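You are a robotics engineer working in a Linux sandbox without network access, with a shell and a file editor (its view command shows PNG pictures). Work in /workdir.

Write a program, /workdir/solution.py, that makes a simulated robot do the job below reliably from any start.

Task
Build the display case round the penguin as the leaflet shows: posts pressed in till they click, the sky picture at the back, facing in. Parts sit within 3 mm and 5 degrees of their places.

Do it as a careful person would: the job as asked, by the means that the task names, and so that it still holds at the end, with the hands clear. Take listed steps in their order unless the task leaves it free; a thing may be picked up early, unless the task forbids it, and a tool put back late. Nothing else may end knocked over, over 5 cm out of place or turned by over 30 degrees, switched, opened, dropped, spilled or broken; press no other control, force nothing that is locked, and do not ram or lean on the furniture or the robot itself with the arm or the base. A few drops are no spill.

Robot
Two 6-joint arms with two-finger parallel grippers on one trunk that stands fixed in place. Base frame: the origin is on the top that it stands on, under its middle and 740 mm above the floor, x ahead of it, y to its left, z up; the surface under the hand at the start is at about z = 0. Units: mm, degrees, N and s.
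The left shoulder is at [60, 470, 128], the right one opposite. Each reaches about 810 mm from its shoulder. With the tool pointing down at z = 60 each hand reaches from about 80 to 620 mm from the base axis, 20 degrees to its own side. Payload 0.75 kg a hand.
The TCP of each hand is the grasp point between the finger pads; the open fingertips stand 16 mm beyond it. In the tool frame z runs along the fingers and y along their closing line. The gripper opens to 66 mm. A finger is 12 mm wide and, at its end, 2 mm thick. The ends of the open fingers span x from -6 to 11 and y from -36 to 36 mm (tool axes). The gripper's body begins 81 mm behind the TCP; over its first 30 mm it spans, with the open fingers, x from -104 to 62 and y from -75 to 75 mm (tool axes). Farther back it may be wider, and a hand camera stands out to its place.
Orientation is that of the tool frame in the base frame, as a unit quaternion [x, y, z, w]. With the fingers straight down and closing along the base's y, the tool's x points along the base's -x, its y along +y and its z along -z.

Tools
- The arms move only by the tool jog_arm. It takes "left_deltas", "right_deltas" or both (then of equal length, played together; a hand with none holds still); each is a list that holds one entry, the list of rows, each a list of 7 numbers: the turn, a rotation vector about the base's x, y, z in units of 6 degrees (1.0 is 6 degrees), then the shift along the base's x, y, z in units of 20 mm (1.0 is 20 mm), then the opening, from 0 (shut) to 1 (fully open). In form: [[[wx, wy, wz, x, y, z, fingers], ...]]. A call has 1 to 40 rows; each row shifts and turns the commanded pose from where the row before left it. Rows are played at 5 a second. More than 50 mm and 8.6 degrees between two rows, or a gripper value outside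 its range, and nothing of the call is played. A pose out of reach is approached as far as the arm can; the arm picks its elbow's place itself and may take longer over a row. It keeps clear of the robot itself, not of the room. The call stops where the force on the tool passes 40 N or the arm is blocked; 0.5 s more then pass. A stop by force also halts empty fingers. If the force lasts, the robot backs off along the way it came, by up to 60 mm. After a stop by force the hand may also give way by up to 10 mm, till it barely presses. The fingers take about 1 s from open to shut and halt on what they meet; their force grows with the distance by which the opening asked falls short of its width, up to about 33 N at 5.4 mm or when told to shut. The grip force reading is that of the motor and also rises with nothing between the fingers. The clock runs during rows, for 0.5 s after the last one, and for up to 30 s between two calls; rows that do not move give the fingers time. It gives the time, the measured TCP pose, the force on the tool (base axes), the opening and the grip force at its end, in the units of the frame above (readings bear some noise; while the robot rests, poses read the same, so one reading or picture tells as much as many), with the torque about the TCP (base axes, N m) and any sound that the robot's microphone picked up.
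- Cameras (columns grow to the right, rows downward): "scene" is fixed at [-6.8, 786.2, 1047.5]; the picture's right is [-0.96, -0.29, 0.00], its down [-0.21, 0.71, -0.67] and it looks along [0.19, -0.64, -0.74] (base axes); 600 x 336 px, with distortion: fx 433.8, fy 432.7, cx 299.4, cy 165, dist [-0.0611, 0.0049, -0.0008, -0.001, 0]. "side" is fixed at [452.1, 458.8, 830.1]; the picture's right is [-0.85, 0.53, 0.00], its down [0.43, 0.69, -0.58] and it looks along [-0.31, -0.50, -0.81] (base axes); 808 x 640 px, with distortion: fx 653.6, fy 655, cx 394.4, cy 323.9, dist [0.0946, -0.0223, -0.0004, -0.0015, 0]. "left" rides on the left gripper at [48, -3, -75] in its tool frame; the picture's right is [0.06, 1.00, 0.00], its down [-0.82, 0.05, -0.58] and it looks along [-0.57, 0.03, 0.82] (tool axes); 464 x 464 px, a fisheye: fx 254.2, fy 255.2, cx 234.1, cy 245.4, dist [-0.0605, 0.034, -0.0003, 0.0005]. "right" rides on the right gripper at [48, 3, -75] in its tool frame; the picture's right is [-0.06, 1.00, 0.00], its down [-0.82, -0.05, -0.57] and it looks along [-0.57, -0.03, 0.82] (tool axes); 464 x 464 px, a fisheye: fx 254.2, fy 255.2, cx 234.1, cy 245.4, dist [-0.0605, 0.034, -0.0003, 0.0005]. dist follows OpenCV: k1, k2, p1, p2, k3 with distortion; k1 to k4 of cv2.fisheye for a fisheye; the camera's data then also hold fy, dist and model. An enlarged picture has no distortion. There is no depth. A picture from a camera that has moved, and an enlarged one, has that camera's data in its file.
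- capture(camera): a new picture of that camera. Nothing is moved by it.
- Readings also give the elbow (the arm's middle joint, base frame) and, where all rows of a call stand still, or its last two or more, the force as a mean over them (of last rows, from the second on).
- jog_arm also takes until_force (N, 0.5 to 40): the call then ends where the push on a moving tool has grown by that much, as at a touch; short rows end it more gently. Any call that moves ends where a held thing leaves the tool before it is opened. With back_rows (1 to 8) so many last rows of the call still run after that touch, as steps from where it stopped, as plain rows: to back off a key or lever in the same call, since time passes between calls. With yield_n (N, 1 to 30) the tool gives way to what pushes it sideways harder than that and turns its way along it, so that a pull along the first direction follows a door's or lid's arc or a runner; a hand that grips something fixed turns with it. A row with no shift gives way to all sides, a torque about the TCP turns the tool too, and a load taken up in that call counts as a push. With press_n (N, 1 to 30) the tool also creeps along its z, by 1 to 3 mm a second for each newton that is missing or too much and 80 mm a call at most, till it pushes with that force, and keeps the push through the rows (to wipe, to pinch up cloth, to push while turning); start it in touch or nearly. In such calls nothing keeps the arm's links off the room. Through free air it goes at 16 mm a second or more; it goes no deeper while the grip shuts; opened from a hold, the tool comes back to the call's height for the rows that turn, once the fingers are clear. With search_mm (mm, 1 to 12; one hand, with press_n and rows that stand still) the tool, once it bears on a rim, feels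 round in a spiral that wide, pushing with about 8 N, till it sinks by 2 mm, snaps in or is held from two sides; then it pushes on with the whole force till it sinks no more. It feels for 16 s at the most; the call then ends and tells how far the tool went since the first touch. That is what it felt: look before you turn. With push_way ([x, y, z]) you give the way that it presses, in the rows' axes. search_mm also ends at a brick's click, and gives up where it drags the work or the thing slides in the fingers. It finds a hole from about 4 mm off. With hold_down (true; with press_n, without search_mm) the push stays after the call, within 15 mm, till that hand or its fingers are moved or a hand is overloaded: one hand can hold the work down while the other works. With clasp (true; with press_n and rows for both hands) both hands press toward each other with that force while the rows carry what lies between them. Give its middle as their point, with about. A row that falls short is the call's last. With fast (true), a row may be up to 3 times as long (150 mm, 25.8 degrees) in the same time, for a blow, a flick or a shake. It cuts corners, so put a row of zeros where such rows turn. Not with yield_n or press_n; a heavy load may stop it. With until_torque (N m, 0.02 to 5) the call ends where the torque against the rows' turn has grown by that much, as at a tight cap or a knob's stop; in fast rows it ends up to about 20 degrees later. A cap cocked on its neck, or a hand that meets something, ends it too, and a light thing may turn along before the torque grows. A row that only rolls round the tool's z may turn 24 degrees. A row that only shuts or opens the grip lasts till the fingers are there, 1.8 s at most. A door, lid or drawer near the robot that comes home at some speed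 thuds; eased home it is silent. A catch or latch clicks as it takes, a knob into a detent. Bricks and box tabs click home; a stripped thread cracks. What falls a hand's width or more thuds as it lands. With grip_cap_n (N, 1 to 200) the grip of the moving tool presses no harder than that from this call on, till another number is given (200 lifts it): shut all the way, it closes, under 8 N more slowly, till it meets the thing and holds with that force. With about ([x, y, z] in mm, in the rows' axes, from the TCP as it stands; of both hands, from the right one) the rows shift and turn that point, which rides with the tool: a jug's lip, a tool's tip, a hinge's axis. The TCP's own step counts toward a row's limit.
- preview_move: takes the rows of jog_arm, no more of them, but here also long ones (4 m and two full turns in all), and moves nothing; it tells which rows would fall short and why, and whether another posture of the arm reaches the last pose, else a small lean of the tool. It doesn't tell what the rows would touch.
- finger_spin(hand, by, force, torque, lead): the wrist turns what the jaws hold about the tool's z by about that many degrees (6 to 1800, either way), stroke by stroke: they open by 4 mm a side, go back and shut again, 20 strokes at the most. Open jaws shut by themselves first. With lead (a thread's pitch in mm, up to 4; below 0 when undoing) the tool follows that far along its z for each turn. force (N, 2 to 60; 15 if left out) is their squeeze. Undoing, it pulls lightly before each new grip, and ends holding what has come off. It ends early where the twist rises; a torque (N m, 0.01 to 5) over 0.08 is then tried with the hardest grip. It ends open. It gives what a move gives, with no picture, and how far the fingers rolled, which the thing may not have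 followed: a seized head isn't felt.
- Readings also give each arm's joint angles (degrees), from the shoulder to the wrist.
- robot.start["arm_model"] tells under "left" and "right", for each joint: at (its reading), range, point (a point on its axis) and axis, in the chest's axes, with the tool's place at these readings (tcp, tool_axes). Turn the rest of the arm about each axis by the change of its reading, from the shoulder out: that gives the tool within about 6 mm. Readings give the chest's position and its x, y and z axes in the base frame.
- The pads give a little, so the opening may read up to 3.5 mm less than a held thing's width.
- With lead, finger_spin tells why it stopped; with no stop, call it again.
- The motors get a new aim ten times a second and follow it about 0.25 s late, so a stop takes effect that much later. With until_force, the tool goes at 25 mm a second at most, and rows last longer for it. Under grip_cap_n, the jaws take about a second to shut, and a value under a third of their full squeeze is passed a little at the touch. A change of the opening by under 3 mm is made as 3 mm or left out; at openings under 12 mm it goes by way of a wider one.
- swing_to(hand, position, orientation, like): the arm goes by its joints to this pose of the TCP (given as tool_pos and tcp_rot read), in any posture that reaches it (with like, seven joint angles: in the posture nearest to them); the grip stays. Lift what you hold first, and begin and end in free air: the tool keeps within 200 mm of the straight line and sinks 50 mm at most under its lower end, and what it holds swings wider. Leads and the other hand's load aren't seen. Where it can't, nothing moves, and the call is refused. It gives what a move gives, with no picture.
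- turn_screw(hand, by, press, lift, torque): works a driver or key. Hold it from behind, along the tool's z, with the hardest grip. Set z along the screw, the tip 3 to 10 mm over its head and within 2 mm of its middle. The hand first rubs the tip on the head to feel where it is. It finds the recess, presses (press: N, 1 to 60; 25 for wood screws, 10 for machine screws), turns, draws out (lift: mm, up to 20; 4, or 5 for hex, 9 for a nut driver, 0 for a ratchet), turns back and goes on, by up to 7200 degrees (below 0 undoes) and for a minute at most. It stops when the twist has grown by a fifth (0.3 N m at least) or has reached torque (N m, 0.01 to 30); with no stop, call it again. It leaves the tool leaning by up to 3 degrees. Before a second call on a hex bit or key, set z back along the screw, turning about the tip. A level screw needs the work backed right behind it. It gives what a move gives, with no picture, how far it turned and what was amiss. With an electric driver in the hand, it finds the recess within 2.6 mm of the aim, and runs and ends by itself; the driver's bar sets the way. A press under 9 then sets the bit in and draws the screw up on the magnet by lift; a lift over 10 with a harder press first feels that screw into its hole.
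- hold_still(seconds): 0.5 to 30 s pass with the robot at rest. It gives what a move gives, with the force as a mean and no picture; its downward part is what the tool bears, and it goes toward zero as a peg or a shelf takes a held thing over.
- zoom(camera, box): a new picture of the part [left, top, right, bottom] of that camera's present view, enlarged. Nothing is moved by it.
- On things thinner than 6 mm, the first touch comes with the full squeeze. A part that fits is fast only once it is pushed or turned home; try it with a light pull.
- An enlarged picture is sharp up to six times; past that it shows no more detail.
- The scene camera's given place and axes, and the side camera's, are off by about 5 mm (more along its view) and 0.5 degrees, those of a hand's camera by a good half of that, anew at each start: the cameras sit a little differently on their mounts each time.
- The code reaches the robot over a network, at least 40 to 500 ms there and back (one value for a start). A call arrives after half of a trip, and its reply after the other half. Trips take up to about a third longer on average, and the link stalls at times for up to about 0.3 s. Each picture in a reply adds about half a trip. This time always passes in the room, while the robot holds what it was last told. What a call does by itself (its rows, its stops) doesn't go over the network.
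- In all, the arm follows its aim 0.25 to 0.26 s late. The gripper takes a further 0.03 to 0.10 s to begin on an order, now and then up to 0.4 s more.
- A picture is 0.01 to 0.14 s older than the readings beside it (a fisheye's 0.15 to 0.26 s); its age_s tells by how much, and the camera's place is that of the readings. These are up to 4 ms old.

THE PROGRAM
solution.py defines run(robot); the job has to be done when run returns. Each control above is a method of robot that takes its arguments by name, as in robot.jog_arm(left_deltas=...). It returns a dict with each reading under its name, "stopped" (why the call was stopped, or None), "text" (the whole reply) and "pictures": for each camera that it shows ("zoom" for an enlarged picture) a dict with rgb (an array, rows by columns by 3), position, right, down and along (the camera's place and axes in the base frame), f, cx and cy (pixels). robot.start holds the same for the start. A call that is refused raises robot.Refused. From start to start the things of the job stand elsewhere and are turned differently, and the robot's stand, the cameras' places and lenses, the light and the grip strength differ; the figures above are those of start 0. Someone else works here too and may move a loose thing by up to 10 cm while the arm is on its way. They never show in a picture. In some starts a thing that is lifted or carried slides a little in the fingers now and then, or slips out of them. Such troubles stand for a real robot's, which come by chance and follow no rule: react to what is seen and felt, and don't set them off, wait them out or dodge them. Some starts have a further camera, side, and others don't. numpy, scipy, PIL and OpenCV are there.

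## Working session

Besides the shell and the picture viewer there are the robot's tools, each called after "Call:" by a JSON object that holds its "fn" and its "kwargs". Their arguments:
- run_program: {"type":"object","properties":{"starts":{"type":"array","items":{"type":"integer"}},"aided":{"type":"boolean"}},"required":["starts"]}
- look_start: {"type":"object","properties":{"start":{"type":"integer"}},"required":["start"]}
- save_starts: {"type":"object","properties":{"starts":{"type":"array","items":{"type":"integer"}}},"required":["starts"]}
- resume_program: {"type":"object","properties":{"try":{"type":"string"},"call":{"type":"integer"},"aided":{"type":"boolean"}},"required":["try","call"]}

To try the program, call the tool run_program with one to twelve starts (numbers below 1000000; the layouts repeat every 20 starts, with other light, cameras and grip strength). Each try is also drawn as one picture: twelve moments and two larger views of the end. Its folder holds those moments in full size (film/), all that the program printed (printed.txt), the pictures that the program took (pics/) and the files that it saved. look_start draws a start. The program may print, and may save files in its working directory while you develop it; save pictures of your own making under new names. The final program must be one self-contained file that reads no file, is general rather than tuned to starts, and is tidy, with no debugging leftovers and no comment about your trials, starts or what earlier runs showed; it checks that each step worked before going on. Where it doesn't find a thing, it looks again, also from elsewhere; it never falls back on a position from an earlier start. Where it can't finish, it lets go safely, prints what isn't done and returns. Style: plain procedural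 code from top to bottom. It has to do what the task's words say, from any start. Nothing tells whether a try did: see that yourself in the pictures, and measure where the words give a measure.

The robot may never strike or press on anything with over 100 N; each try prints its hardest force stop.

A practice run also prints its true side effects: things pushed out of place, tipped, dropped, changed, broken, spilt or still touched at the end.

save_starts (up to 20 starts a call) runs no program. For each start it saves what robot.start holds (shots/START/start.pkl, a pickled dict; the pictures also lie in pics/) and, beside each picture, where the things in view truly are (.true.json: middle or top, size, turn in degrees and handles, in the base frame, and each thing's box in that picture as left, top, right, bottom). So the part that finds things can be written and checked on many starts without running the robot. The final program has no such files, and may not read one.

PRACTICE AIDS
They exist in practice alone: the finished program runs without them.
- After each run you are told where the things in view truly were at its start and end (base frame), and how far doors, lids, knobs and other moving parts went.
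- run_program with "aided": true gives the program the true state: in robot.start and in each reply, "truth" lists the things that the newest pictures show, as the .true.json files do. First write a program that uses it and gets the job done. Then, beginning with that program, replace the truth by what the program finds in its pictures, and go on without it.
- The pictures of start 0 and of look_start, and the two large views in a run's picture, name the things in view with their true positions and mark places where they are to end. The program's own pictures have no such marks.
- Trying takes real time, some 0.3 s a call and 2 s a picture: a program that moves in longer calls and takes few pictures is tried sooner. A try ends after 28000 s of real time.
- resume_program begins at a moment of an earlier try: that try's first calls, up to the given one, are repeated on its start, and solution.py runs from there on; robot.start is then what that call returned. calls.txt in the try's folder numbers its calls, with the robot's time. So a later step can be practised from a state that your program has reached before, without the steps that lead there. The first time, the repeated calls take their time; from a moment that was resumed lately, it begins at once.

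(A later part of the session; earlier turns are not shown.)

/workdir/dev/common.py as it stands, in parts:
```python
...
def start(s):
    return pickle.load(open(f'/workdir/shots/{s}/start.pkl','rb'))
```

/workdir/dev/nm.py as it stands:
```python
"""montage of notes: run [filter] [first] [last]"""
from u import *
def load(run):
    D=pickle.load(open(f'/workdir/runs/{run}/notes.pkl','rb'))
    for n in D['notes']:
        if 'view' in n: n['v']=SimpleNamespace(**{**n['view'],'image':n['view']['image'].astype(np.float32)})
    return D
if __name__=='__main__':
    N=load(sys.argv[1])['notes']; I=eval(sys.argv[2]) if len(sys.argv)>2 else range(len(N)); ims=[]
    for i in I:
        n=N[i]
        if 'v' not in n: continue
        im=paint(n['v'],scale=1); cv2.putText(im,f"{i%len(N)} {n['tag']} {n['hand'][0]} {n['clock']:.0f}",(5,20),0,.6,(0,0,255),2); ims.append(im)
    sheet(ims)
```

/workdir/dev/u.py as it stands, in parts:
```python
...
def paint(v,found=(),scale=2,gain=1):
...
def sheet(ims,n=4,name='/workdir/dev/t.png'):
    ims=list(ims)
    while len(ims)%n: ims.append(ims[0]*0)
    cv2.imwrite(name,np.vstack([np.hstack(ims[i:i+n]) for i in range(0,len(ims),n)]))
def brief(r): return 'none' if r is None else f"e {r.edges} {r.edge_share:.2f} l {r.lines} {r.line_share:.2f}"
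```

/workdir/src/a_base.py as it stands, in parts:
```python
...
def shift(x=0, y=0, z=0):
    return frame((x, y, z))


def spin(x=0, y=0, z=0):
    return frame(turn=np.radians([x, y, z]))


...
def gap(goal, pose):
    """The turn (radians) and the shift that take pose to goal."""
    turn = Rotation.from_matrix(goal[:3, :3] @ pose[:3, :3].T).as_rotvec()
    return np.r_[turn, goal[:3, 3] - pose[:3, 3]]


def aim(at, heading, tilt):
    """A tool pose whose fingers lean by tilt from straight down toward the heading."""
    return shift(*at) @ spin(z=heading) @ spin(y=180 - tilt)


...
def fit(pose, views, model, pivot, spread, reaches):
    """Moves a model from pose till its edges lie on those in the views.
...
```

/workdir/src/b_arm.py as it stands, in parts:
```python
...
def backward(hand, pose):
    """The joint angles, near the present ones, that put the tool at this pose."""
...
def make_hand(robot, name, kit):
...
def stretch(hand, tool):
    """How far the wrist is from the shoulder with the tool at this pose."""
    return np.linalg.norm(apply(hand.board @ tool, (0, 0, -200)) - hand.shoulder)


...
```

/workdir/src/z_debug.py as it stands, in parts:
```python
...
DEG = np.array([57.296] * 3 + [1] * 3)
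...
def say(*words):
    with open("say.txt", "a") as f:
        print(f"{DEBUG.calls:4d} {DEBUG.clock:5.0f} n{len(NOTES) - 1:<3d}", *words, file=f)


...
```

View /workdir/dev/t.png

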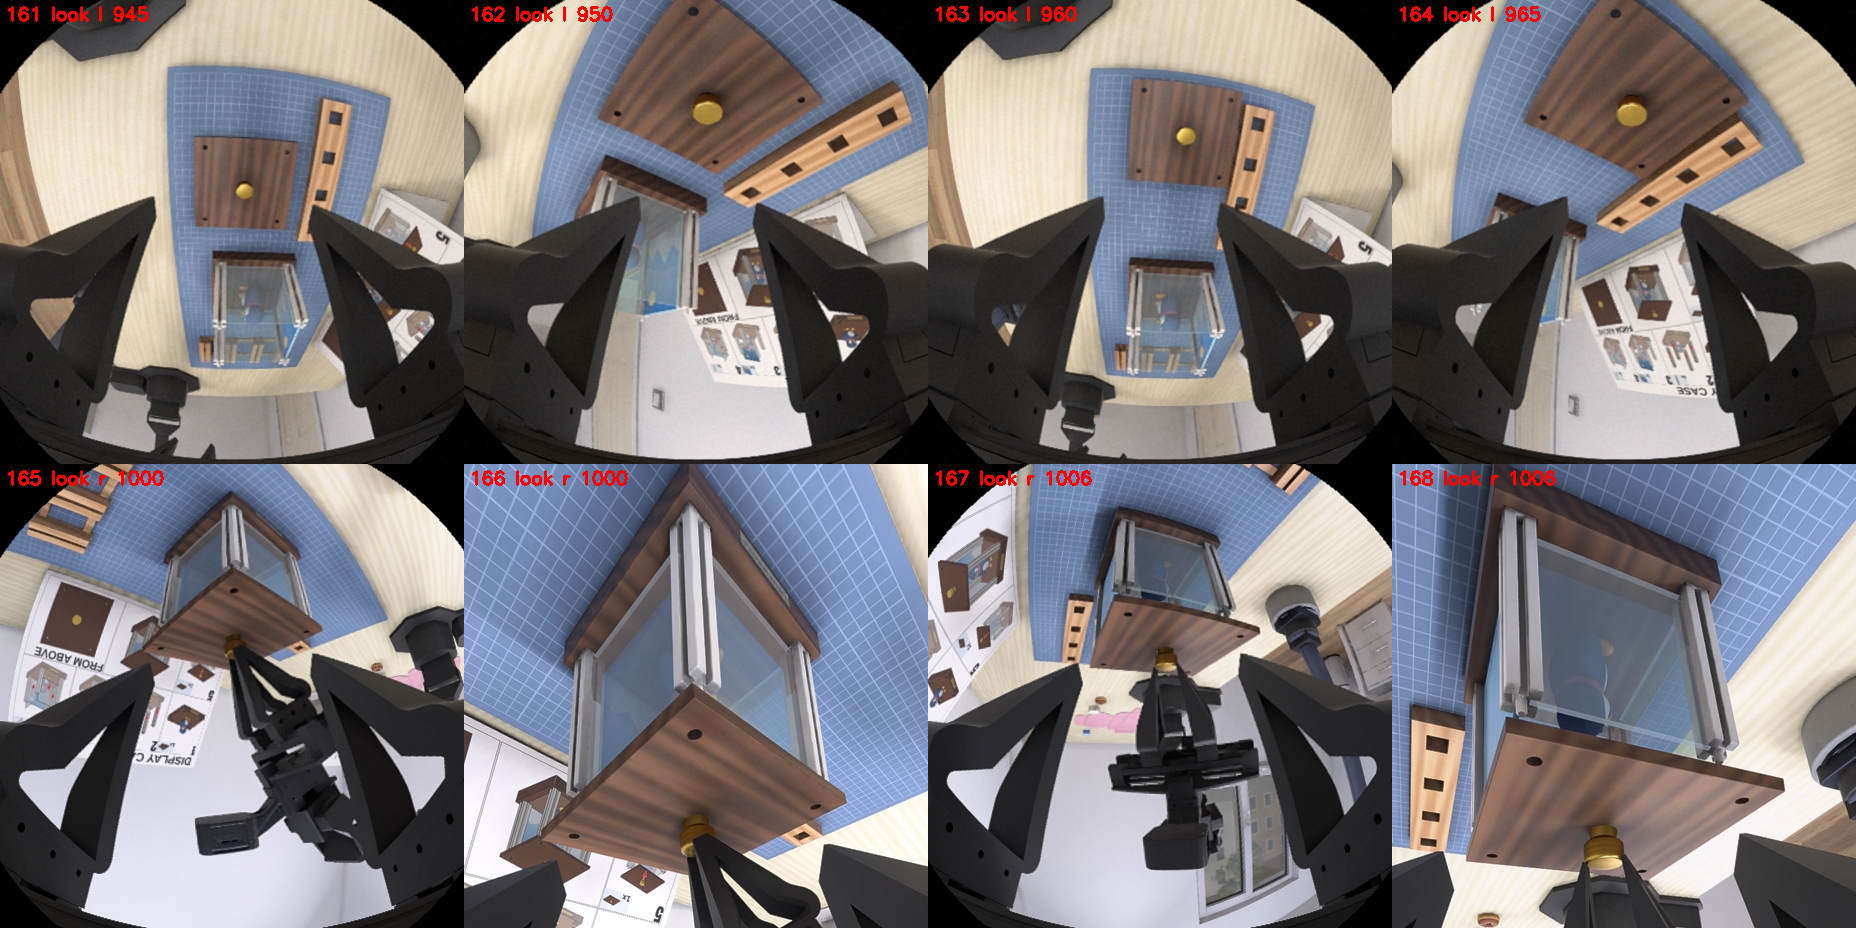

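```bash
cd /workdir; python3 - <<'EOF'
import glob,re
import numpy as np
for f in sorted(glob.glob('runs/0[23]*/say.txt')):
    L=open(f).read().splitlines(); P=[]
    for a,b in zip(L,L[1:]):
        m=re.search(r'knob (\S+) \[([^\]]*)\] (\S+)',b)
        if m:
            e=re.search(r'e (\d+) (\S+)$',a); P.append([float(m.group(1)),*map(float,m.group(2).split()),int(e.group(1)),float(e.group(2))])
    P=np.array(P)
    if len(P)==0: continue
    G=P[(P[:,0]<-.35)&(P[:,4]>=40)&(P[:,3]<100)]
    if len(G): print(f[5:-8],len(P),len(G),'xy',G[-1,1:3].round(0),'span',np.ptp(G[:,1:3],axis=0).round(0),'z',G[:,3].round(1),'sh',G[:,5])
EOF
```

```text
023_start15 3 3 xy [-28. 256.] span [1. 2.] z [12.6 10.5  8.3] sh [0.8  0.78 0.71]
024_start15 3 3 xy [-28. 256.] span [0. 2.] z [11.6 10.2  8.3] sh [0.76 0.81 0.76]
027_start100 3 3 xy [-120.  174.] span [1. 1.] z [10.9  8.2  9.1] sh [0.88 0.94 0.92]
027_start101 15 3 xy [-68. 279.] span [1. 0.] z [9.6 8.1 8.8] sh [1.   0.89 0.89]
027_start107 15 3 xy [-61. 271.] span [2. 2.] z [10.2  8.9  8.6] sh [0.96 0.88 0.73]
027_start108 45 9 xy [-48. 302.] span [1. 2.] z [9.9 8.7 7.4 9.7 8.5 7.5 9.8 8.5 8.2] sh [0.91 0.78 0.85 0.96 0.8  0.82 1.   0.79 0.7 ]
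027_start109 7 3 xy [-133.  239.] span [4. 5.] z [12.   8.2  7.1] sh [0.83 0.91 0.7 ]
027_start112 15 3 xy [-45. 307.] span [1. 1.] z [9.8 8.5 8.1] sh [0.97 0.81 0.94]
028_start202 3 3 xy [-26. 234.] span [2. 1.] z [12.1  9.   9. ] sh [0.91 0.99 0.89]
028_start204 3 3 xy [-28. 303.] span [0. 1.] z [10.8  8.4  8. ] sh [0.88 0.71 0.87]
028_start206 7 3 xy [-126.  249.] span [1. 4.] z [13.8 10.7  9.1] sh [0.84 0.88 0.84]
028_start210 11 3 xy [-88. 264.] span [1. 3.] z [9.5 8.6 6.3] sh [1.   0.94 0.81]
028_start213 3 3 xy [-27. 184.] span [0. 1.] z [10.8 10.1 10. ] sh [0.99 0.94 0.83]
028_start214 3 3 xy [-86. 183.] span [1. 1.] z [11.7  8.6  7.9] sh [0.92 0.93 0.8 ]
028_start216 3 3 xy [-126.  217.] span [1. 2.] z [10.6  8.4  6.9] sh [0.91 0.99 0.93]
029_start205 11 3 xy [-103.  229.] span [0. 1.] z [9.1 8.7 8. ] sh [0.86 0.96 0.81]
029_start211 7 3 xy [-77. 222.] span [0. 3.] z [13.8 10.4  9.8] sh [0.86 0.86 0.81]
029_start215 3 3 xy [-28. 257.] span [0. 1.] z [11.6  9.2  8.9] sh [0.92 0.94 0.73]
029_start217 7 3 xy [-134.  230.] span [1. 1.] z [10.2  8.2  7.7] sh [0.92 0.93 0.85]
029_start218 3 3 xy [-125.  176.] span [2. 2.] z [10.5  8.5  8.7] sh [0.87 0.93 0.9 ]
029_start219 3 3 xy [-39. 299.] span [1. 1.] z [12.2  8.6  7.3] sh [0.91 1.   0.92]
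029_start220 3 3 xy [-120.  174.] span [1. 1.] z [10.4  8.2  9. ] sh [0.86 0.95 0.9 ]
029_start221 15 3 xy [-69. 280.] span [0. 1.] z [9.6 8.  8.4] sh [1.   0.88 0.9 ]
029_start228 45 9 xy [-48. 300.] span [1. 3.] z [9.7 8.6 7.9 9.7 8.4 7.5 9.9 8.4 9.2] sh [0.94 0.87 0.88 0.99 0.87 0.87 1.   0.88 0.82]
029_start229 7 3 xy [-136.  240.] span [1. 6.] z [11.4  8.   5.5] sh [0.96 0.95 0.85]
029_start232 15 3 xy [-46. 307.] span [0. 1.] z [10.3  8.7  7.8] sh [1.   0.98 0.94]
030_start205 11 3 xy [-103.  229.] span [0. 2.] z [9.3 8.4 7.6] sh [0.86 0.92 0.84]
030_start215 3 3 xy [-28. 256.] span [0. 1.] z [11.4  9.   8.7] sh [0.84 0.91 0.73]
030_start222 3 3 xy [-26. 235.] span [1. 1.] z [10.8  9.   8.5] sh [0.94 0.95 0.81]
030_start223 7 3 xy [-123.  249.] span [2. 2.] z [12.   8.6  7.7] sh [0.82 0.92 0.84]
030_start224 3 3 xy [-28. 303.] span [0. 1.] z [10.5  8.5  7.9] sh [0.82 0.74 0.86]
030_start226 7 3 xy [-126.  248.] span [1. 4.] z [14.2 10.8  9.6] sh [0.9  0.87 0.85]
030_start227 3 3 xy [-62. 269.] span [1. 1.] z [11.6  9.2  8.4] sh [0.91 0.88 0.83]
030_start233 3 3 xy [-27. 184.] span [1. 2.] z [11.3 10.4 10. ] sh [0.96 0.94 0.91]
030_start234 3 3 xy [-87. 183.] span [1. 1.] z [10.2  8.4  8.3] sh [1.   0.99 0.86]
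030_start236 11 3 xy [-123.  219.] span [3. 3.] z [ 9.3 10.4  8. ] sh [0.81 0.91 0.81]
030_start237 7 3 xy [-134.  230.] span [2. 1.] z [10.7  8.1  7.7] sh [0.97 0.95 0.93]
031_start203 7 3 xy [-123.  249.] span [2. 2.] z [11.4  8.6  7.7] sh [0.64 0.89 0.77]
031_start300 3 3 xy [-120.  174.] span [1. 2.] z [11.   7.4 10.1] sh [0.81 0.9  0.82]
031_start301 15 3 xy [-69. 279.] span [1. 1.] z [9.7 8.3 8.9] sh [1.   0.84 0.9 ]
031_start302 3 3 xy [-27. 234.] span [1. 1.] z [11.9  9.3  8.5] sh [0.92 0.98 0.88]
031_start303 11 3 xy [-122.  249.] span [1. 1.] z [9.8 8.3 7.3] sh [0.86 0.95 0.9 ]
031_start304 3 3 xy [-28. 303.] span [0. 1.] z [10.9  8.6  8. ] sh [0.94 0.77 0.86]
031_start305 7 3 xy [-104.  229.] span [1. 3.] z [12.6  9.   7.6] sh [0.95 0.97 0.95]
031_start306 7 3 xy [-126.  250.] span [0. 4.] z [12.5 10.8  9.3] sh [0.93 0.91 0.85]
031_start307 15 3 xy [-61. 271.] span [1. 2.] z [10.3  9.3  8.8] sh [0.94 0.95 0.77]
031_start309 7 3 xy [-134.  238.] span [3. 4.] z [11.2  8.1  6.9] sh [0.93 0.98 0.9 ]
031_start310 15 3 xy [-88. 264.] span [0. 3.] z [10.4  8.5  7.7] sh [0.94 0.91 0.79]
032_start308 28 6 xy [-49. 305.] span [ 1. 10.] z [16.9 13.9  8.2 10.2 13.9  7. ] sh [0.68 0.7  0.74 0.99 0.66 0.6 ]
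032_start311 13 3 xy [-78. 222.] span [0. 1.] z [9.7 8.4 9.1] sh [0.98 0.99 0.89]
032_start312 17 3 xy [-46. 306.] span [1. 0.] z [10.1  8.4  7.8] sh [0.96 0.79 0.93]
032_start313 6 5 xy [-10. 265.] span [18. 83.] z [10.1 10.1 13.3 19.2 17.5] sh [0.99 0.94 0.73 0.68 0.6 ]
032_start314 5 3 xy [-87. 183.] span [1. 1.] z [10.5  8.4  8.1] sh [0.99 1.   0.89]
032_start315 5 3 xy [-28. 257.] span [0. 1.] z [13.3  9.3  8.8] sh [0.88 0.95 0.79]
```

```bash
cd /workdir; sed -n '/ LID/,/taken/p' runs/031_start301/say.txt | cut -c1-130 | grep -v glide; sed -n '/ LID/,$p' runs/029_start228/say.txt | cut -c1-130 | grep -E "glide|taken|!!|knob -0.[34]" | head -70; cd dev; python3 nm.py 031_start301 "[146,147,148,149]"
```

```text
 601   802 n145 LID
 607   813 n146 lid [-0.01  0.73  1.    0.93 -0.09  1.39] e 88 1.00
 607   813 n146 knob -0.21757919 [-68.44 278.84  10.39] -2.9972061258185354
 607   813 n146 lid [-6.01  2.7  -2.68  0.31 -1.76 -1.49] e 40 0.44
 607   813 n146 knob 0.17702064 [ -1.22 276.06   7.51] -2.8212072439093427
 607   813 n146 lid [ 0.42 -6.71 -0.47  1.18  0.05 -0.49] e 27 0.42
 607   813 n146 knob -0.20398329 [-432.35  166.87    8.51] -0.49840466187261473
 607   813 n146 lid [ 1.98  2.94  0.62 -1.08  1.41  0.36] e 28 0.31
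 607   813 n146 knob -0.07056658 [-269.3    57.13    9.36] 16.673245616554315
 609   816 n147 lid [-0.77  1.04  1.06  2.04 -1.58  1.98] e 52 0.81
 609   816 n147 knob -0.07106167 [-68.2  277.16  10.98] -2.951619789121274
 609   816 n147 lid [ 1.17 -2.06 -1.54 -2.17 -3.81  0.39] e 35 0.49
 609   816 n147 knob -0.20903522 [-436.86   30.41    9.39] -1.563729098596567
 609   816 n147 lid [ 0.26 -1.39 -0.4  -2.65 -9.85  0.58] e 27 0.47
 609   816 n147 knob -0.21331495 [-437.35   84.37    9.58] -0.40079860518221466
 609   816 n147 lid [ 2.36  4.25  0.11 -5.68 -0.47  0.02] e 29 0.32
 609   816 n147 knob -0.06156371 [-260.96  -19.69    9.02] 16.213123768066424
 611   820 n148 lid [ 0.18 -0.3   0.89 -0.28 -2.27  0.82] e 89 0.99
 611   820 n148 knob -0.31604382 [-68.75 279.55   9.82] -3.1142186968884396
 611   820 n148 lid [-0.11 -0.52 -0.21 -3.11 -0.27  0.21] e 23 0.39
 611   820 n148 knob -0.19573127 [-439.06  256.66    9.21] -0.21245819063877144
 611   820 n148 lid [-2.37 -2.96 -1.2   0.67 -1.42 -0.48] e 46 0.51
 611   820 n148 knob 0.119612426 [ -3.28 276.51   8.52] -1.1395836609104324
 611   820 n148 lid [-1.55 -7.4  -1.68 -3.39 -6.65  0.12] e 46 0.57
 611   820 n148 knob -0.21356624 [-430.73  202.66    9.12] 2.4412734796401847
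 613   822 n149 lid [ 0.2  -0.01  0.91  0.43  0.48  0.73] e 90 1.00
 613   822 n149 knob -0.46955994 [-69.38 279.11   9.73] -3.087190938356732
 616   828 n150 lid [ 0.02 -0.14 -0.02  0.17 -0.35 -1.42] e 69 0.84
 616   828 n150 knob -0.48617318 [-69.21 278.76   8.32] -3.1025223412565057
 618   831 n150 lid [-0.08  0.18  0.08  0.71  0.56  0.58] e 76 0.90
 618   831 n150 knob -0.473198 [-68.51 279.32   8.9 ] -3.023348001817722
 628   845 n150   taken  l 0.1 0.4 -0.1 | -0.9 2.5 -1.7 F 0.3 0.0 0.1 w 20.7 31.8
 650   701 n149 knob -0.44267178 [-47.63 302.83   9.69] -1.4081567947173195
 653   706 n150 knob -0.44923255 [-47.61 302.88   8.55] -1.0412393749999043
 655   708 n150 knob -0.44375205 [-48.49 302.91   7.91] -1.2678160993293393
 656   709 n150   glide  l 0.2 0.5 -0.8 | -9.5 9.5 28.3 F -0.2 -0.4 2.5 0.0
 657   710 n150   glide  l 0.1 0.5 -0.5 | -7.3 7.5 22.9 F 0.0 0.2 2.4 0
 658   711 n150   glide  l 0.1 -0.1 -0.2 | -4.8 6.1 18.1 F 0.1 -0.1 1.9 0.6
 659   712 n150   glide  l 0.1 -0.0 -0.2 | -3.0 3.8 12.2 F -0.1 -0.3 2.2 0.0
 660   713 n150   glide  l 0.3 -0.0 -0.0 | -2.3 2.1 6.8 F -0.3 0.9 1.6 0.2
 661   714 n150   glide  l 0.3 0.2 -0.5 | -1.8 0.9 4.7 F -0.1 -0.3 2.5 1.2
 662   715 n150   glide  l 0.3 0.2 -0.5 | -2.0 1.0 4.5 F 0.6 0.7 2.4 3.3
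 663   716 n150   glide  l 0.3 0.2 -0.5 | -2.1 1.0 4.4 F 0.0 0.2 1.9 5.5
 664   717 n150   glide  l 0.4 0.1 -0.3 | -2.2 1.1 4.2 F 0.3 -0.2 1.2 7.6
 665   718 n150   glide  l 0.4 0.1 -0.3 | -2.2 1.3 4.0 F 0.4 0.8 1.8 9.6
 666   719 n150   glide  l 0.3 0.3 -0.4 | -2.3 1.4 3.9 F 0.2 0.2 1.1 11.6
 667   720 n150   glide  l 0.3 0.3 -0.4 | -2.4 1.4 3.8 F 0.3 0.2 1.2 13.6
 668   721 n150   glide  l 0.3 0.3 -0.4 | -2.4 1.5 3.7 F -0.3 -0.5 0.6 15.6
 669   722 n150   glide  l 0.3 0.3 -0.4 | -2.5 1.5 3.6 F -0.4 0.8 0.4 17.6
 670   723 n150   glide  l 0.3 0.3 -0.4 | -2.6 1.5 3.6 F -0.4 -0.1 1.5 19.6
 671   724 n150   glide  l 0.3 0.3 -0.2 | -2.6 1.6 3.6 F 1.1 0.5 1.3 21.5
 672   725 n150   glide  l 0.3 0.3 -0.2 | -2.7 1.6 3.4 F -1.4 -0.1 1.1 23.3
 673   726 n150   glide  l 0.3 0.3 -0.2 | -2.7 1.6 3.4 F 0.1 0.9 1.4 25.2
 682   740 n154 knob -0.44168797 [-47.71 302.84   9.66] -1.4954187648799728
 685   744 n155 knob -0.4526617 [-47.37 303.1    8.4 ] -1.4263684458675654
 687   746 n155 knob -0.434776 [-48.22 302.06   7.49] -1.4738139061107236
 688   748 n155   glide  l 1.5 0.2 -0.1 | -18.3 15.6 28.3 F -1.7 -0.1 0.7 0
 689   749 n155   glide  l 0.8 0.2 -0.5 | -12.6 12.0 23.9 F -1.4 0.5 0.9 0
 690   750 n155   glide  l 0.6 0.5 -0.0 | -8.9 9.0 18.6 F -1.2 1.2 -0.4 0
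 691   751 n155   glide  l 0.2 -0.1 -0.2 | -4.4 6.1 15.7 F -2.0 0.3 0.7 1.5
 692   752 n155   glide  l 0.0 -0.4 -0.0 | -0.9 1.9 12.4 F 0.3 0.7 2.0 2.3
 693   753 n155   glide  l 0.1 -0.5 0.0 | -0.4 1.8 6.8 F 0.5 0.0 2.9 2.4
 694   754 n155   glide  l 0.0 -0.3 -0.3 | -0.6 1.5 4.6 F -0.4 0.6 1.8 3.5
 695   755 n155   glide  l 0.0 -0.3 -0.3 | -0.7 1.6 4.4 F -0.3 -0.5 1.6 5.5
 696   756 n155   glide  l 0.1 -0.2 -0.3 | -0.9 1.6 4.3 F 0.2 1.1 2.0 7.6
 697   757 n155   glide  l 0.1 -0.2 -0.2 | -1.0 1.7 4.1 F -0.9 0.3 1.8 9.6
 698   758 n155   glide  l 0.1 -0.2 -0.2 | -1.0 1.6 4.1 F 0.7 0.5 0.8 11.6
 699   759 n155   glide  l 0.1 -0.2 -0.3 | -1.1 1.7 4.0 F 0.4 1.0 1.4 13.6
 700   760 n155   glide  l 0.1 -0.2 -0.3 | -1.2 1.7 3.9 F 0.3 -0.2 1.9 15.5
 701   761 n155   glide  l 0.1 -0.2 -0.3 | -1.3 1.7 3.8 F -0.3 0.5 1.5 17.5
 702   762 n155   glide  l 0.1 -0.2 -0.3 | -1.3 1.8 3.7 F -0.1 0.0 2.0 19.4
 703   763 n155   glide  l 0.2 -0.1 -0.3 | -1.4 1.8 3.6 F 0.1 0.0 1.3 21.2
 704   764 n155   glide  l 0.2 -0.1 -0.3 | -1.7 1.6 3.4 F -0.2 -0.1 0.7 22.9
 705   765 n155   glide  l 0.1 -0.1 -0.2 | -1.7 1.6 3.3 F 0.2 0.2 0.8 24.7
 706   766 n155   glide  l 0.1 -0.1 -0.2 | -1.8 1.7 3.3 F -0.8 0.4 1.6 26.5
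 715   781 n159 knob -0.44140851 [-47.83 302.73   9.9 ] -1.5214969249822972
 718   785 n160 knob -0.44511676 [-47.38 303.2    8.4 ] -1.4292377945090902
 720   788 n160 knob -0.43109897 [-48.07 300.1    9.18] -1.6381429632630888
 721   789 n160   glide  l 2.3 -1.0 -0.4 | -29.8 21.6 31.2 F -0.5 -0.2 1.5 0
 722   790 n160   glide  l 1.6 -0.2 -0.5 | -24.8 18.4 25.3 F -1.7 0.0 0.7 0
 723   791 n160   glide  l 0.8 0.1 -0.3 | -19.6 15.0 21.6 F -2.7 -0.5 -0.2 0.3
 724   792 n160   glide  l 0.8 0.3 -0.1 | -14.0 11.3 16.4 F -2.5 1.3 -0.5 0
 725   793 n160   glide  l 0.5 0.1 -0.1 | -8.4 7.2 12.9 F -2.9 1.4 -0.1 0.1
 726   794 n160   glide  l 0.4 0.1 -0.2 | -5.0 4.3 8.6 F -2.5 1.1 0.8 0.5
 727   795 n160   glide  l 0.3 0.2 -0.1 | -2.0 1.8 4.7 F -2.0 1.2 1.0 0.1
 728   796 n160   glide  l 0.2 0.0 -0.2 | -0.5 0.9 3.5 F -2.1 1.1 1.1 0.7
 729   797 n160   glide  l 0.1 -0.1 -0.4 | 0.5 -0.1 2.3 F -1.1 0.8 1.0 0.7
 730   798 n160   glide  l -0.0 -0.1 -0.2 | 1.1 -0.3 2.2 F -0.6 0.8 0.9 1.7
 731   799 n160   glide  l -0.1 -0.4 -0.2 | 2.0 -0.5 2.4 F 0.1 1.4 2.5 2.8
 732   800 n160   glide  l -0.0 -0.4 -0.2 | 1.9 -0.5 2.3 F -0.3 0.6 2.0 3.9
 733   801 n160   glide  l -0.0 -0.4 -0.2 | 1.8 -0.5 2.2 F 0.0 0.4 2.3 5.0
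 734   802 n160   glide  l -0.0 -0.4 -0.2 | 1.7 -0.4 2.1 F 0.1 0.8 1.2 6.2
 735   803 n160   glide  l -0.0 -0.4 -0.3 | 1.6 -0.4 2.0 F 0.0 0.2 1.7 7.3
 736   804 n160   glide  l -0.0 -0.4 -0.3 | 1.6 -0.5 1.5 F 0.1 1.3 2.1 8.0
 737   805 n160   glide  l -0.1 -0.4 -0.3 | 1.5 -0.5 1.4 F -0.2 1.1 1.6 9.2
 738   806 n160   glide  l -0.1 -0.4 -0.3 | 1.5 -0.5 1.3 F -1.1 0.7 1.4 10.3
 739   807 n160   glide  l 0.0 -0.3 -0.3 | 1.4 -0.5 1.3 F -0.5 0.7 1.9 11.5
 740   808 n160   glide  l 0.0 -0.3 -0.3 | 1.4 -0.5 1.2 F -1.9 0.1 2.2 12.6
 741   809 n160   glide  l 0.0 -0.3 -0.3 | 1.4 -0.4 1.2 F 0.2 1.1 1.7 13.8
 742   810 n160   glide  l 0.0 -0.3 -0.3 | 1.3 -0.4 1.1 F -0.1 -0.1 1.4 15.0
 744   814 n160   taken  l 0.0 -0.3 -0.3 | 1.3 -1.2 1.5 F 0.2 -0.3 3.7 w 20.7 31.2
 755   832 n165   glide  l 0.3 0.3 0.2 | 14.0 10.9 21.8 F 1.3 -1.0 0.3 5.4
```

View /workdir/dev/t.png

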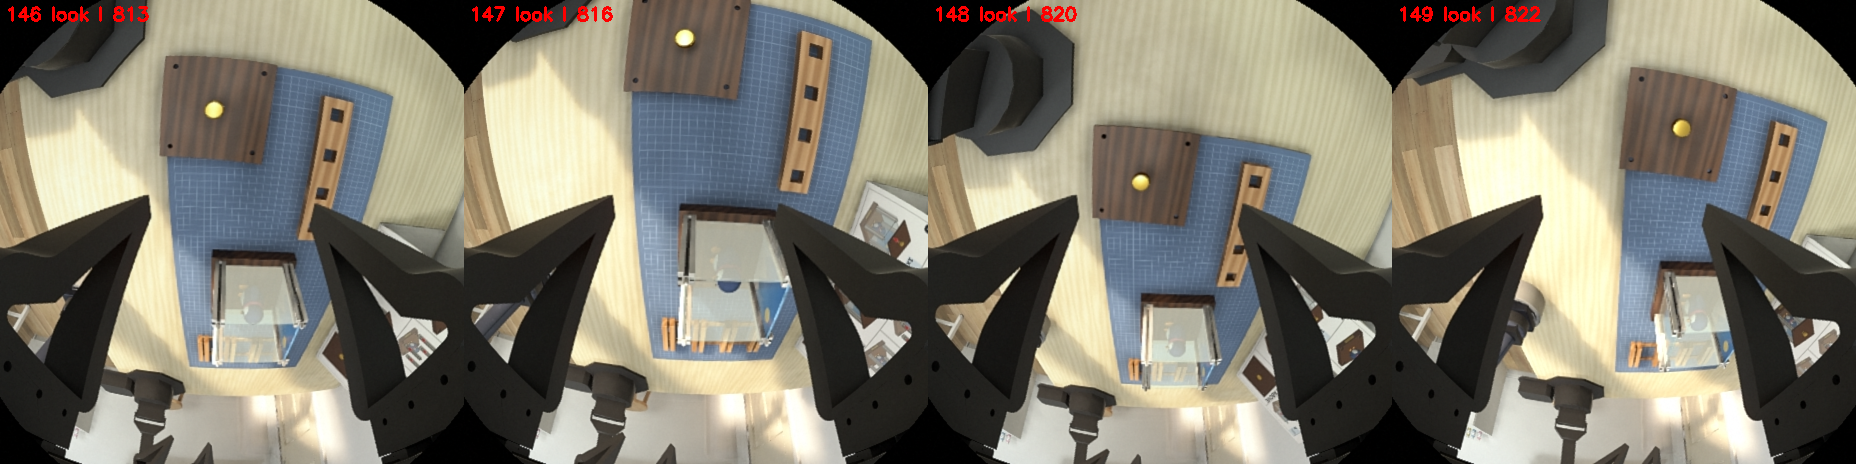

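```bash
cd /workdir/dev; cat > t92.py <<'EOF'
from u import *
src=open('/workdir/src/b_arm.py').read(); exec(src)
def record(*a): pass
exec(open('/workdir/src/e_lid.py').read().split('def fit_lid')[0])
st=pickle.load(open('/workdir/shots/8/start.pkl','rb'))
print({k:np.round(v,1).tolist() for k,v in st['arm_model']['left'].items() if k in('range','at','point')})
kit=SimpleNamespace(clicked=False)
h=make_hand(SimpleNamespace(start=st),'left',kit); h.board=np.eye(4)
if __name__=='__main__':
  for name,x,y in (('8',228,353),('1',256,329),('4',247,302),('10',237,310),('5',221,277),('3',152,248),('9',137,234),('0',154,174),('12',229,256),('m',160,400),('m2',100,300)):
    for hd,tilt in ((-55,30),(-55,20),(-55,10),(-55,0)):
        T=shift(x,y,9)@aim((0,0,21.5),hd,tilt)@shift(-1,0,-8)
        try: a=backward(h,T); print(name,hd,tilt,np.degrees(a),round(stretch(h,T)))
        except Trouble: print(name,'x')
EOF
python3 t92.py
```

```text
{'at': [29.6, 6.2, 0.0, 81.5, -0.0, 93.3, 29.5], 'range': [[-175.0, 175.0], [-104.0, 70.0], [0.0, 0.0], [2.0, 178.0], [-175.0, 175.0], [-105.0, 126.0], [-175.0, 175.0]], 'point': [[60.0, 470.0, -48.0], [60.0, 470.0, 0.0], [60.0, 470.0, 0.0], [139.4, 424.8, 291.9], [313.1, 326.0, 300.0], [399.9, 276.6, 304.1], [398.5, 277.4, 199.3]]}
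8 -55 30 [ 16.71 -31.55 164.37  39.97  28.8  -70.72] 141
8 -55 20 [ 24.99 -27.68 158.29  18.14  33.26 -43.87] 172
8 -55 10 [ 30.81 -22.   152.09   6.2   40.98 -28.61] 203
8 -55 0 [ 34.92 -15.42 145.91  -0.02  49.55 -20.11] 234
1 -55 30 [ 22.49 -22.27 158.67  42.54  23.39 -69.06] 170
1 -55 20 [ 28.2  -19.17 152.24  17.82  30.18 -40.98] 202
1 -55 10 [ 32.53 -14.31 145.65   5.95  39.6  -26.81] 235
1 -55 0 [ 35.79  -8.46 139.06  -0.02  49.44 -19.25] 267
4 -55 30 [ 33.17 -21.17 157.87  35.88  18.47 -53.64] 174
4 -55 20 [ 36.97 -17.67 151.01  12.91  28.23 -28.48] 208
4 -55 10 [ 39.82 -12.63 144.05   4.12  39.03 -18.22] 243
4 -55 0 [ 41.96  -6.69 137.14  -0.01  49.59 -13.08] 276
10 -55 30 [ 32.67 -24.26 160.06  34.81  19.41 -52.89] 163
10 -55 20 [ 36.84 -20.45 153.26  12.77  28.76 -28.43] 197
10 -55 10 [ 39.89 -15.13 146.4    4.09  39.18 -18.12] 231
10 -55 0 [ 42.13  -8.97 139.61  -0.01  49.41 -12.9 ] 264
5 -55 30 [ 46.79 -22.09 158.55  16.66  14.42 -23.34] 171
5 -55 20 [ 48.26 -18.14 151.4    5.06  27.   -10.91] 207
5 -55 10 [ 49.34 -12.81 144.23   1.56  38.68  -6.84] 242
5 -55 0 [ 50.15  -6.69 137.15  -0.01  49.59  -4.9 ] 276
3 -55 30 [ 76.42 -23.93 159.83 -34.13  18.98  51.38] 164
3 -55 20 [ 72.45 -20.13 153.   -12.35  28.58  27.3 ] 199
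3 -55 10 [ 69.53 -14.82 146.12  -3.94  39.12  17.34] 233
3 -55 0 [ 67.38  -8.67 139.29   0.01  49.42  12.33] 265
9 -55 30 [ 83.13 -21.24 157.91 -40.67  21.19  63.51] 174
9 -55 20 [ 78.27 -18.01 151.28 -16.03  29.24  36.04] 207
9 -55 10 [ 74.59 -13.11 144.52  -5.25  39.32  23.33] 240
9 -55 0 [ 71.81  -7.26 137.77   0.02  49.53  16.75] 273
0 -55 30 [ 80.54  -8.72 146.62 -41.14  19.11  61.98] 230
0 -55 20 [ 77.23  -6.16 139.68 -15.55  28.79  34.67] 264
0 -55 10 [ 74.49  -2.01 132.46  -5.12  40.27  23.09] 297
0 -55 0 [ 72.28   3.19 125.12   0.02  51.73  17.22] 331
12 -55 30 [ 49.66 -17.35 154.86  12.    12.92 -16.38] 189
12 -55 20 [ 50.52 -13.83 147.59   3.44  26.38  -7.35] 225
12 -55 10 [ 51.17  -8.85 140.24   1.06  38.69  -4.64] 261
12 -55 0 [ 51.68  -3.02 132.93  -0.    50.13  -3.37] 295
m -55 30 [-19.12 -61.14 173.48  32.65  62.89 -88.15] 94
m -55 20 [ 11.91 -55.4  169.25  17.08  52.55 -51.95] 116
m -55 10 [ 27.29 -45.52 164.52   5.83  52.31 -30.97] 140
m -55 0 [ 35.11 -35.28 159.58  -0.02  55.74 -19.93] 165
m2 -55 30 [102.35 -40.46 168.28 -37.6   37.01  74.79] 121
m2 -55 20 [ 89.96 -35.87 162.72 -18.51  38.04  48.03] 149
m2 -55 10 [ 81.88 -29.25 156.98  -6.52  43.55  31.22] 179
m2 -55 0 [ 76.56 -21.82 151.22   0.02  50.64  21.5 ] 207
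```

```bash
cd /workdir; sed -n '/ LID/,/taken/p' runs/032_start308/say.txt | cut -c1-130 | grep -B1 -E "knob -0.[3-5]"; cd dev; cat > t93.py <<'EOF'
from t50 import *
ims=[]
for run,i,x,y,yaw in eval(sys.argv[1]):
    N=load(run)['notes']; v=N[i]['v']; g=shift(x,y,9)@spin(z=yaw)
    r=fit(g,[v],lid_model,g[:3,3],(3,3,4,8,8,2),(12,8,5,3,2,1.5)); print(gap(r.pose,g)*DEG,brief(r))
    r=fit(g,[v],lid_model,g[:3,3],(.01,.01,4,8,8,.01),(12,8,5,3,2,1.5)); print(gap(r.pose,g)*DEG,brief(r))
    r=fit(r.pose,[v],lid_model,g[:3,3],(.01,)*6,(8,))
    ims.append(paint(v,r.found,scale=2)[:560])
sheet(ims,2)
EOF
```

```text
 693   772 n181 lid [ 0.58 -0.32 -1.59 -1.63 -2.24  2.07] e 83 0.94
 693   772 n181 knob -0.34609547 [-47.37 302.64  11.07] -1.5869489361136928
--
 697   777 n183 lid [-5.31  4.52 -3.21 -1.67  4.17  7.88] e 60 0.68
 697   777 n183 knob -0.39506793 [-47.65 308.74  16.88] -3.424075677318604
 700   782 n184 lid [ 1.45 -1.61 -1.01 -0.98  3.99 -2.95] e 55 0.70
 700   782 n184 knob -0.42970777 [-48.63 312.73  13.93] -4.339951892510167
 702   785 n184 lid [ 3.44 -2.81  2.61  0.13 -7.04 -5.72] e 65 0.74
 702   785 n184 knob -0.4270301 [-48.5  305.69   8.21] -1.6340503570789011
--
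 722   810 n188 lid [ 0.31 -0.36 -1.49  1.24 -0.02  1.23] e 89 0.99
 722   810 n188 knob -0.42840642 [-47.77 302.94  10.23] -1.4941112858467251
 725   814 n189 lid [-3.17  3.58 -2.71 -1.23  8.01  3.65] e 55 0.66
 725   814 n189 knob -0.43139032 [-49.   310.94  13.88] -4.285184282627144
 727   817 n189 lid [ 3.1  -3.15  2.54  0.11 -5.91 -6.84] e 54 0.60
 727   817 n189 knob -0.41833073 [-48.89 305.03   7.05] -1.6539836910722143
```

```bash
cd /workdir/dev; python3 t93.py "[('032_start308',183,-47.5,303,-1.5),('032_start308',189,-47.5,303,-1.5),('032_start313',163,-11,261,0),('032_start313',164,-11,261,0)]"
```

```text
[-5.25  4.57 -1.72 -0.15  5.75  7.9 ] e 60 0.68 l 0 0.00
[-0.    0.   -0.04  0.38  0.05  0.  ] e 70 0.78 l 0 0.00
[-2.89  3.22 -2.72 -1.47  7.93  4.86] e 55 0.66 l 0 0.00
[ 0.    0.   -0.03 -0.13  0.53 -0.  ] e 72 0.83 l 0 0.00
[ 0.96  0.98  0.12 -0.26  0.48  4.2 ] e 64 0.73 l 0 0.00
[-0.   -0.    0.03 -0.73  0.21  0.  ] e 61 0.69 l 0 0.00
[ 5.09 -3.13  3.73  0.96  3.91 10.  ] e 57 0.70 l 0 0.00
[-0.   -0.    1.05  1.53  0.08  0.  ] e 55 0.67 l 0 0.00
```

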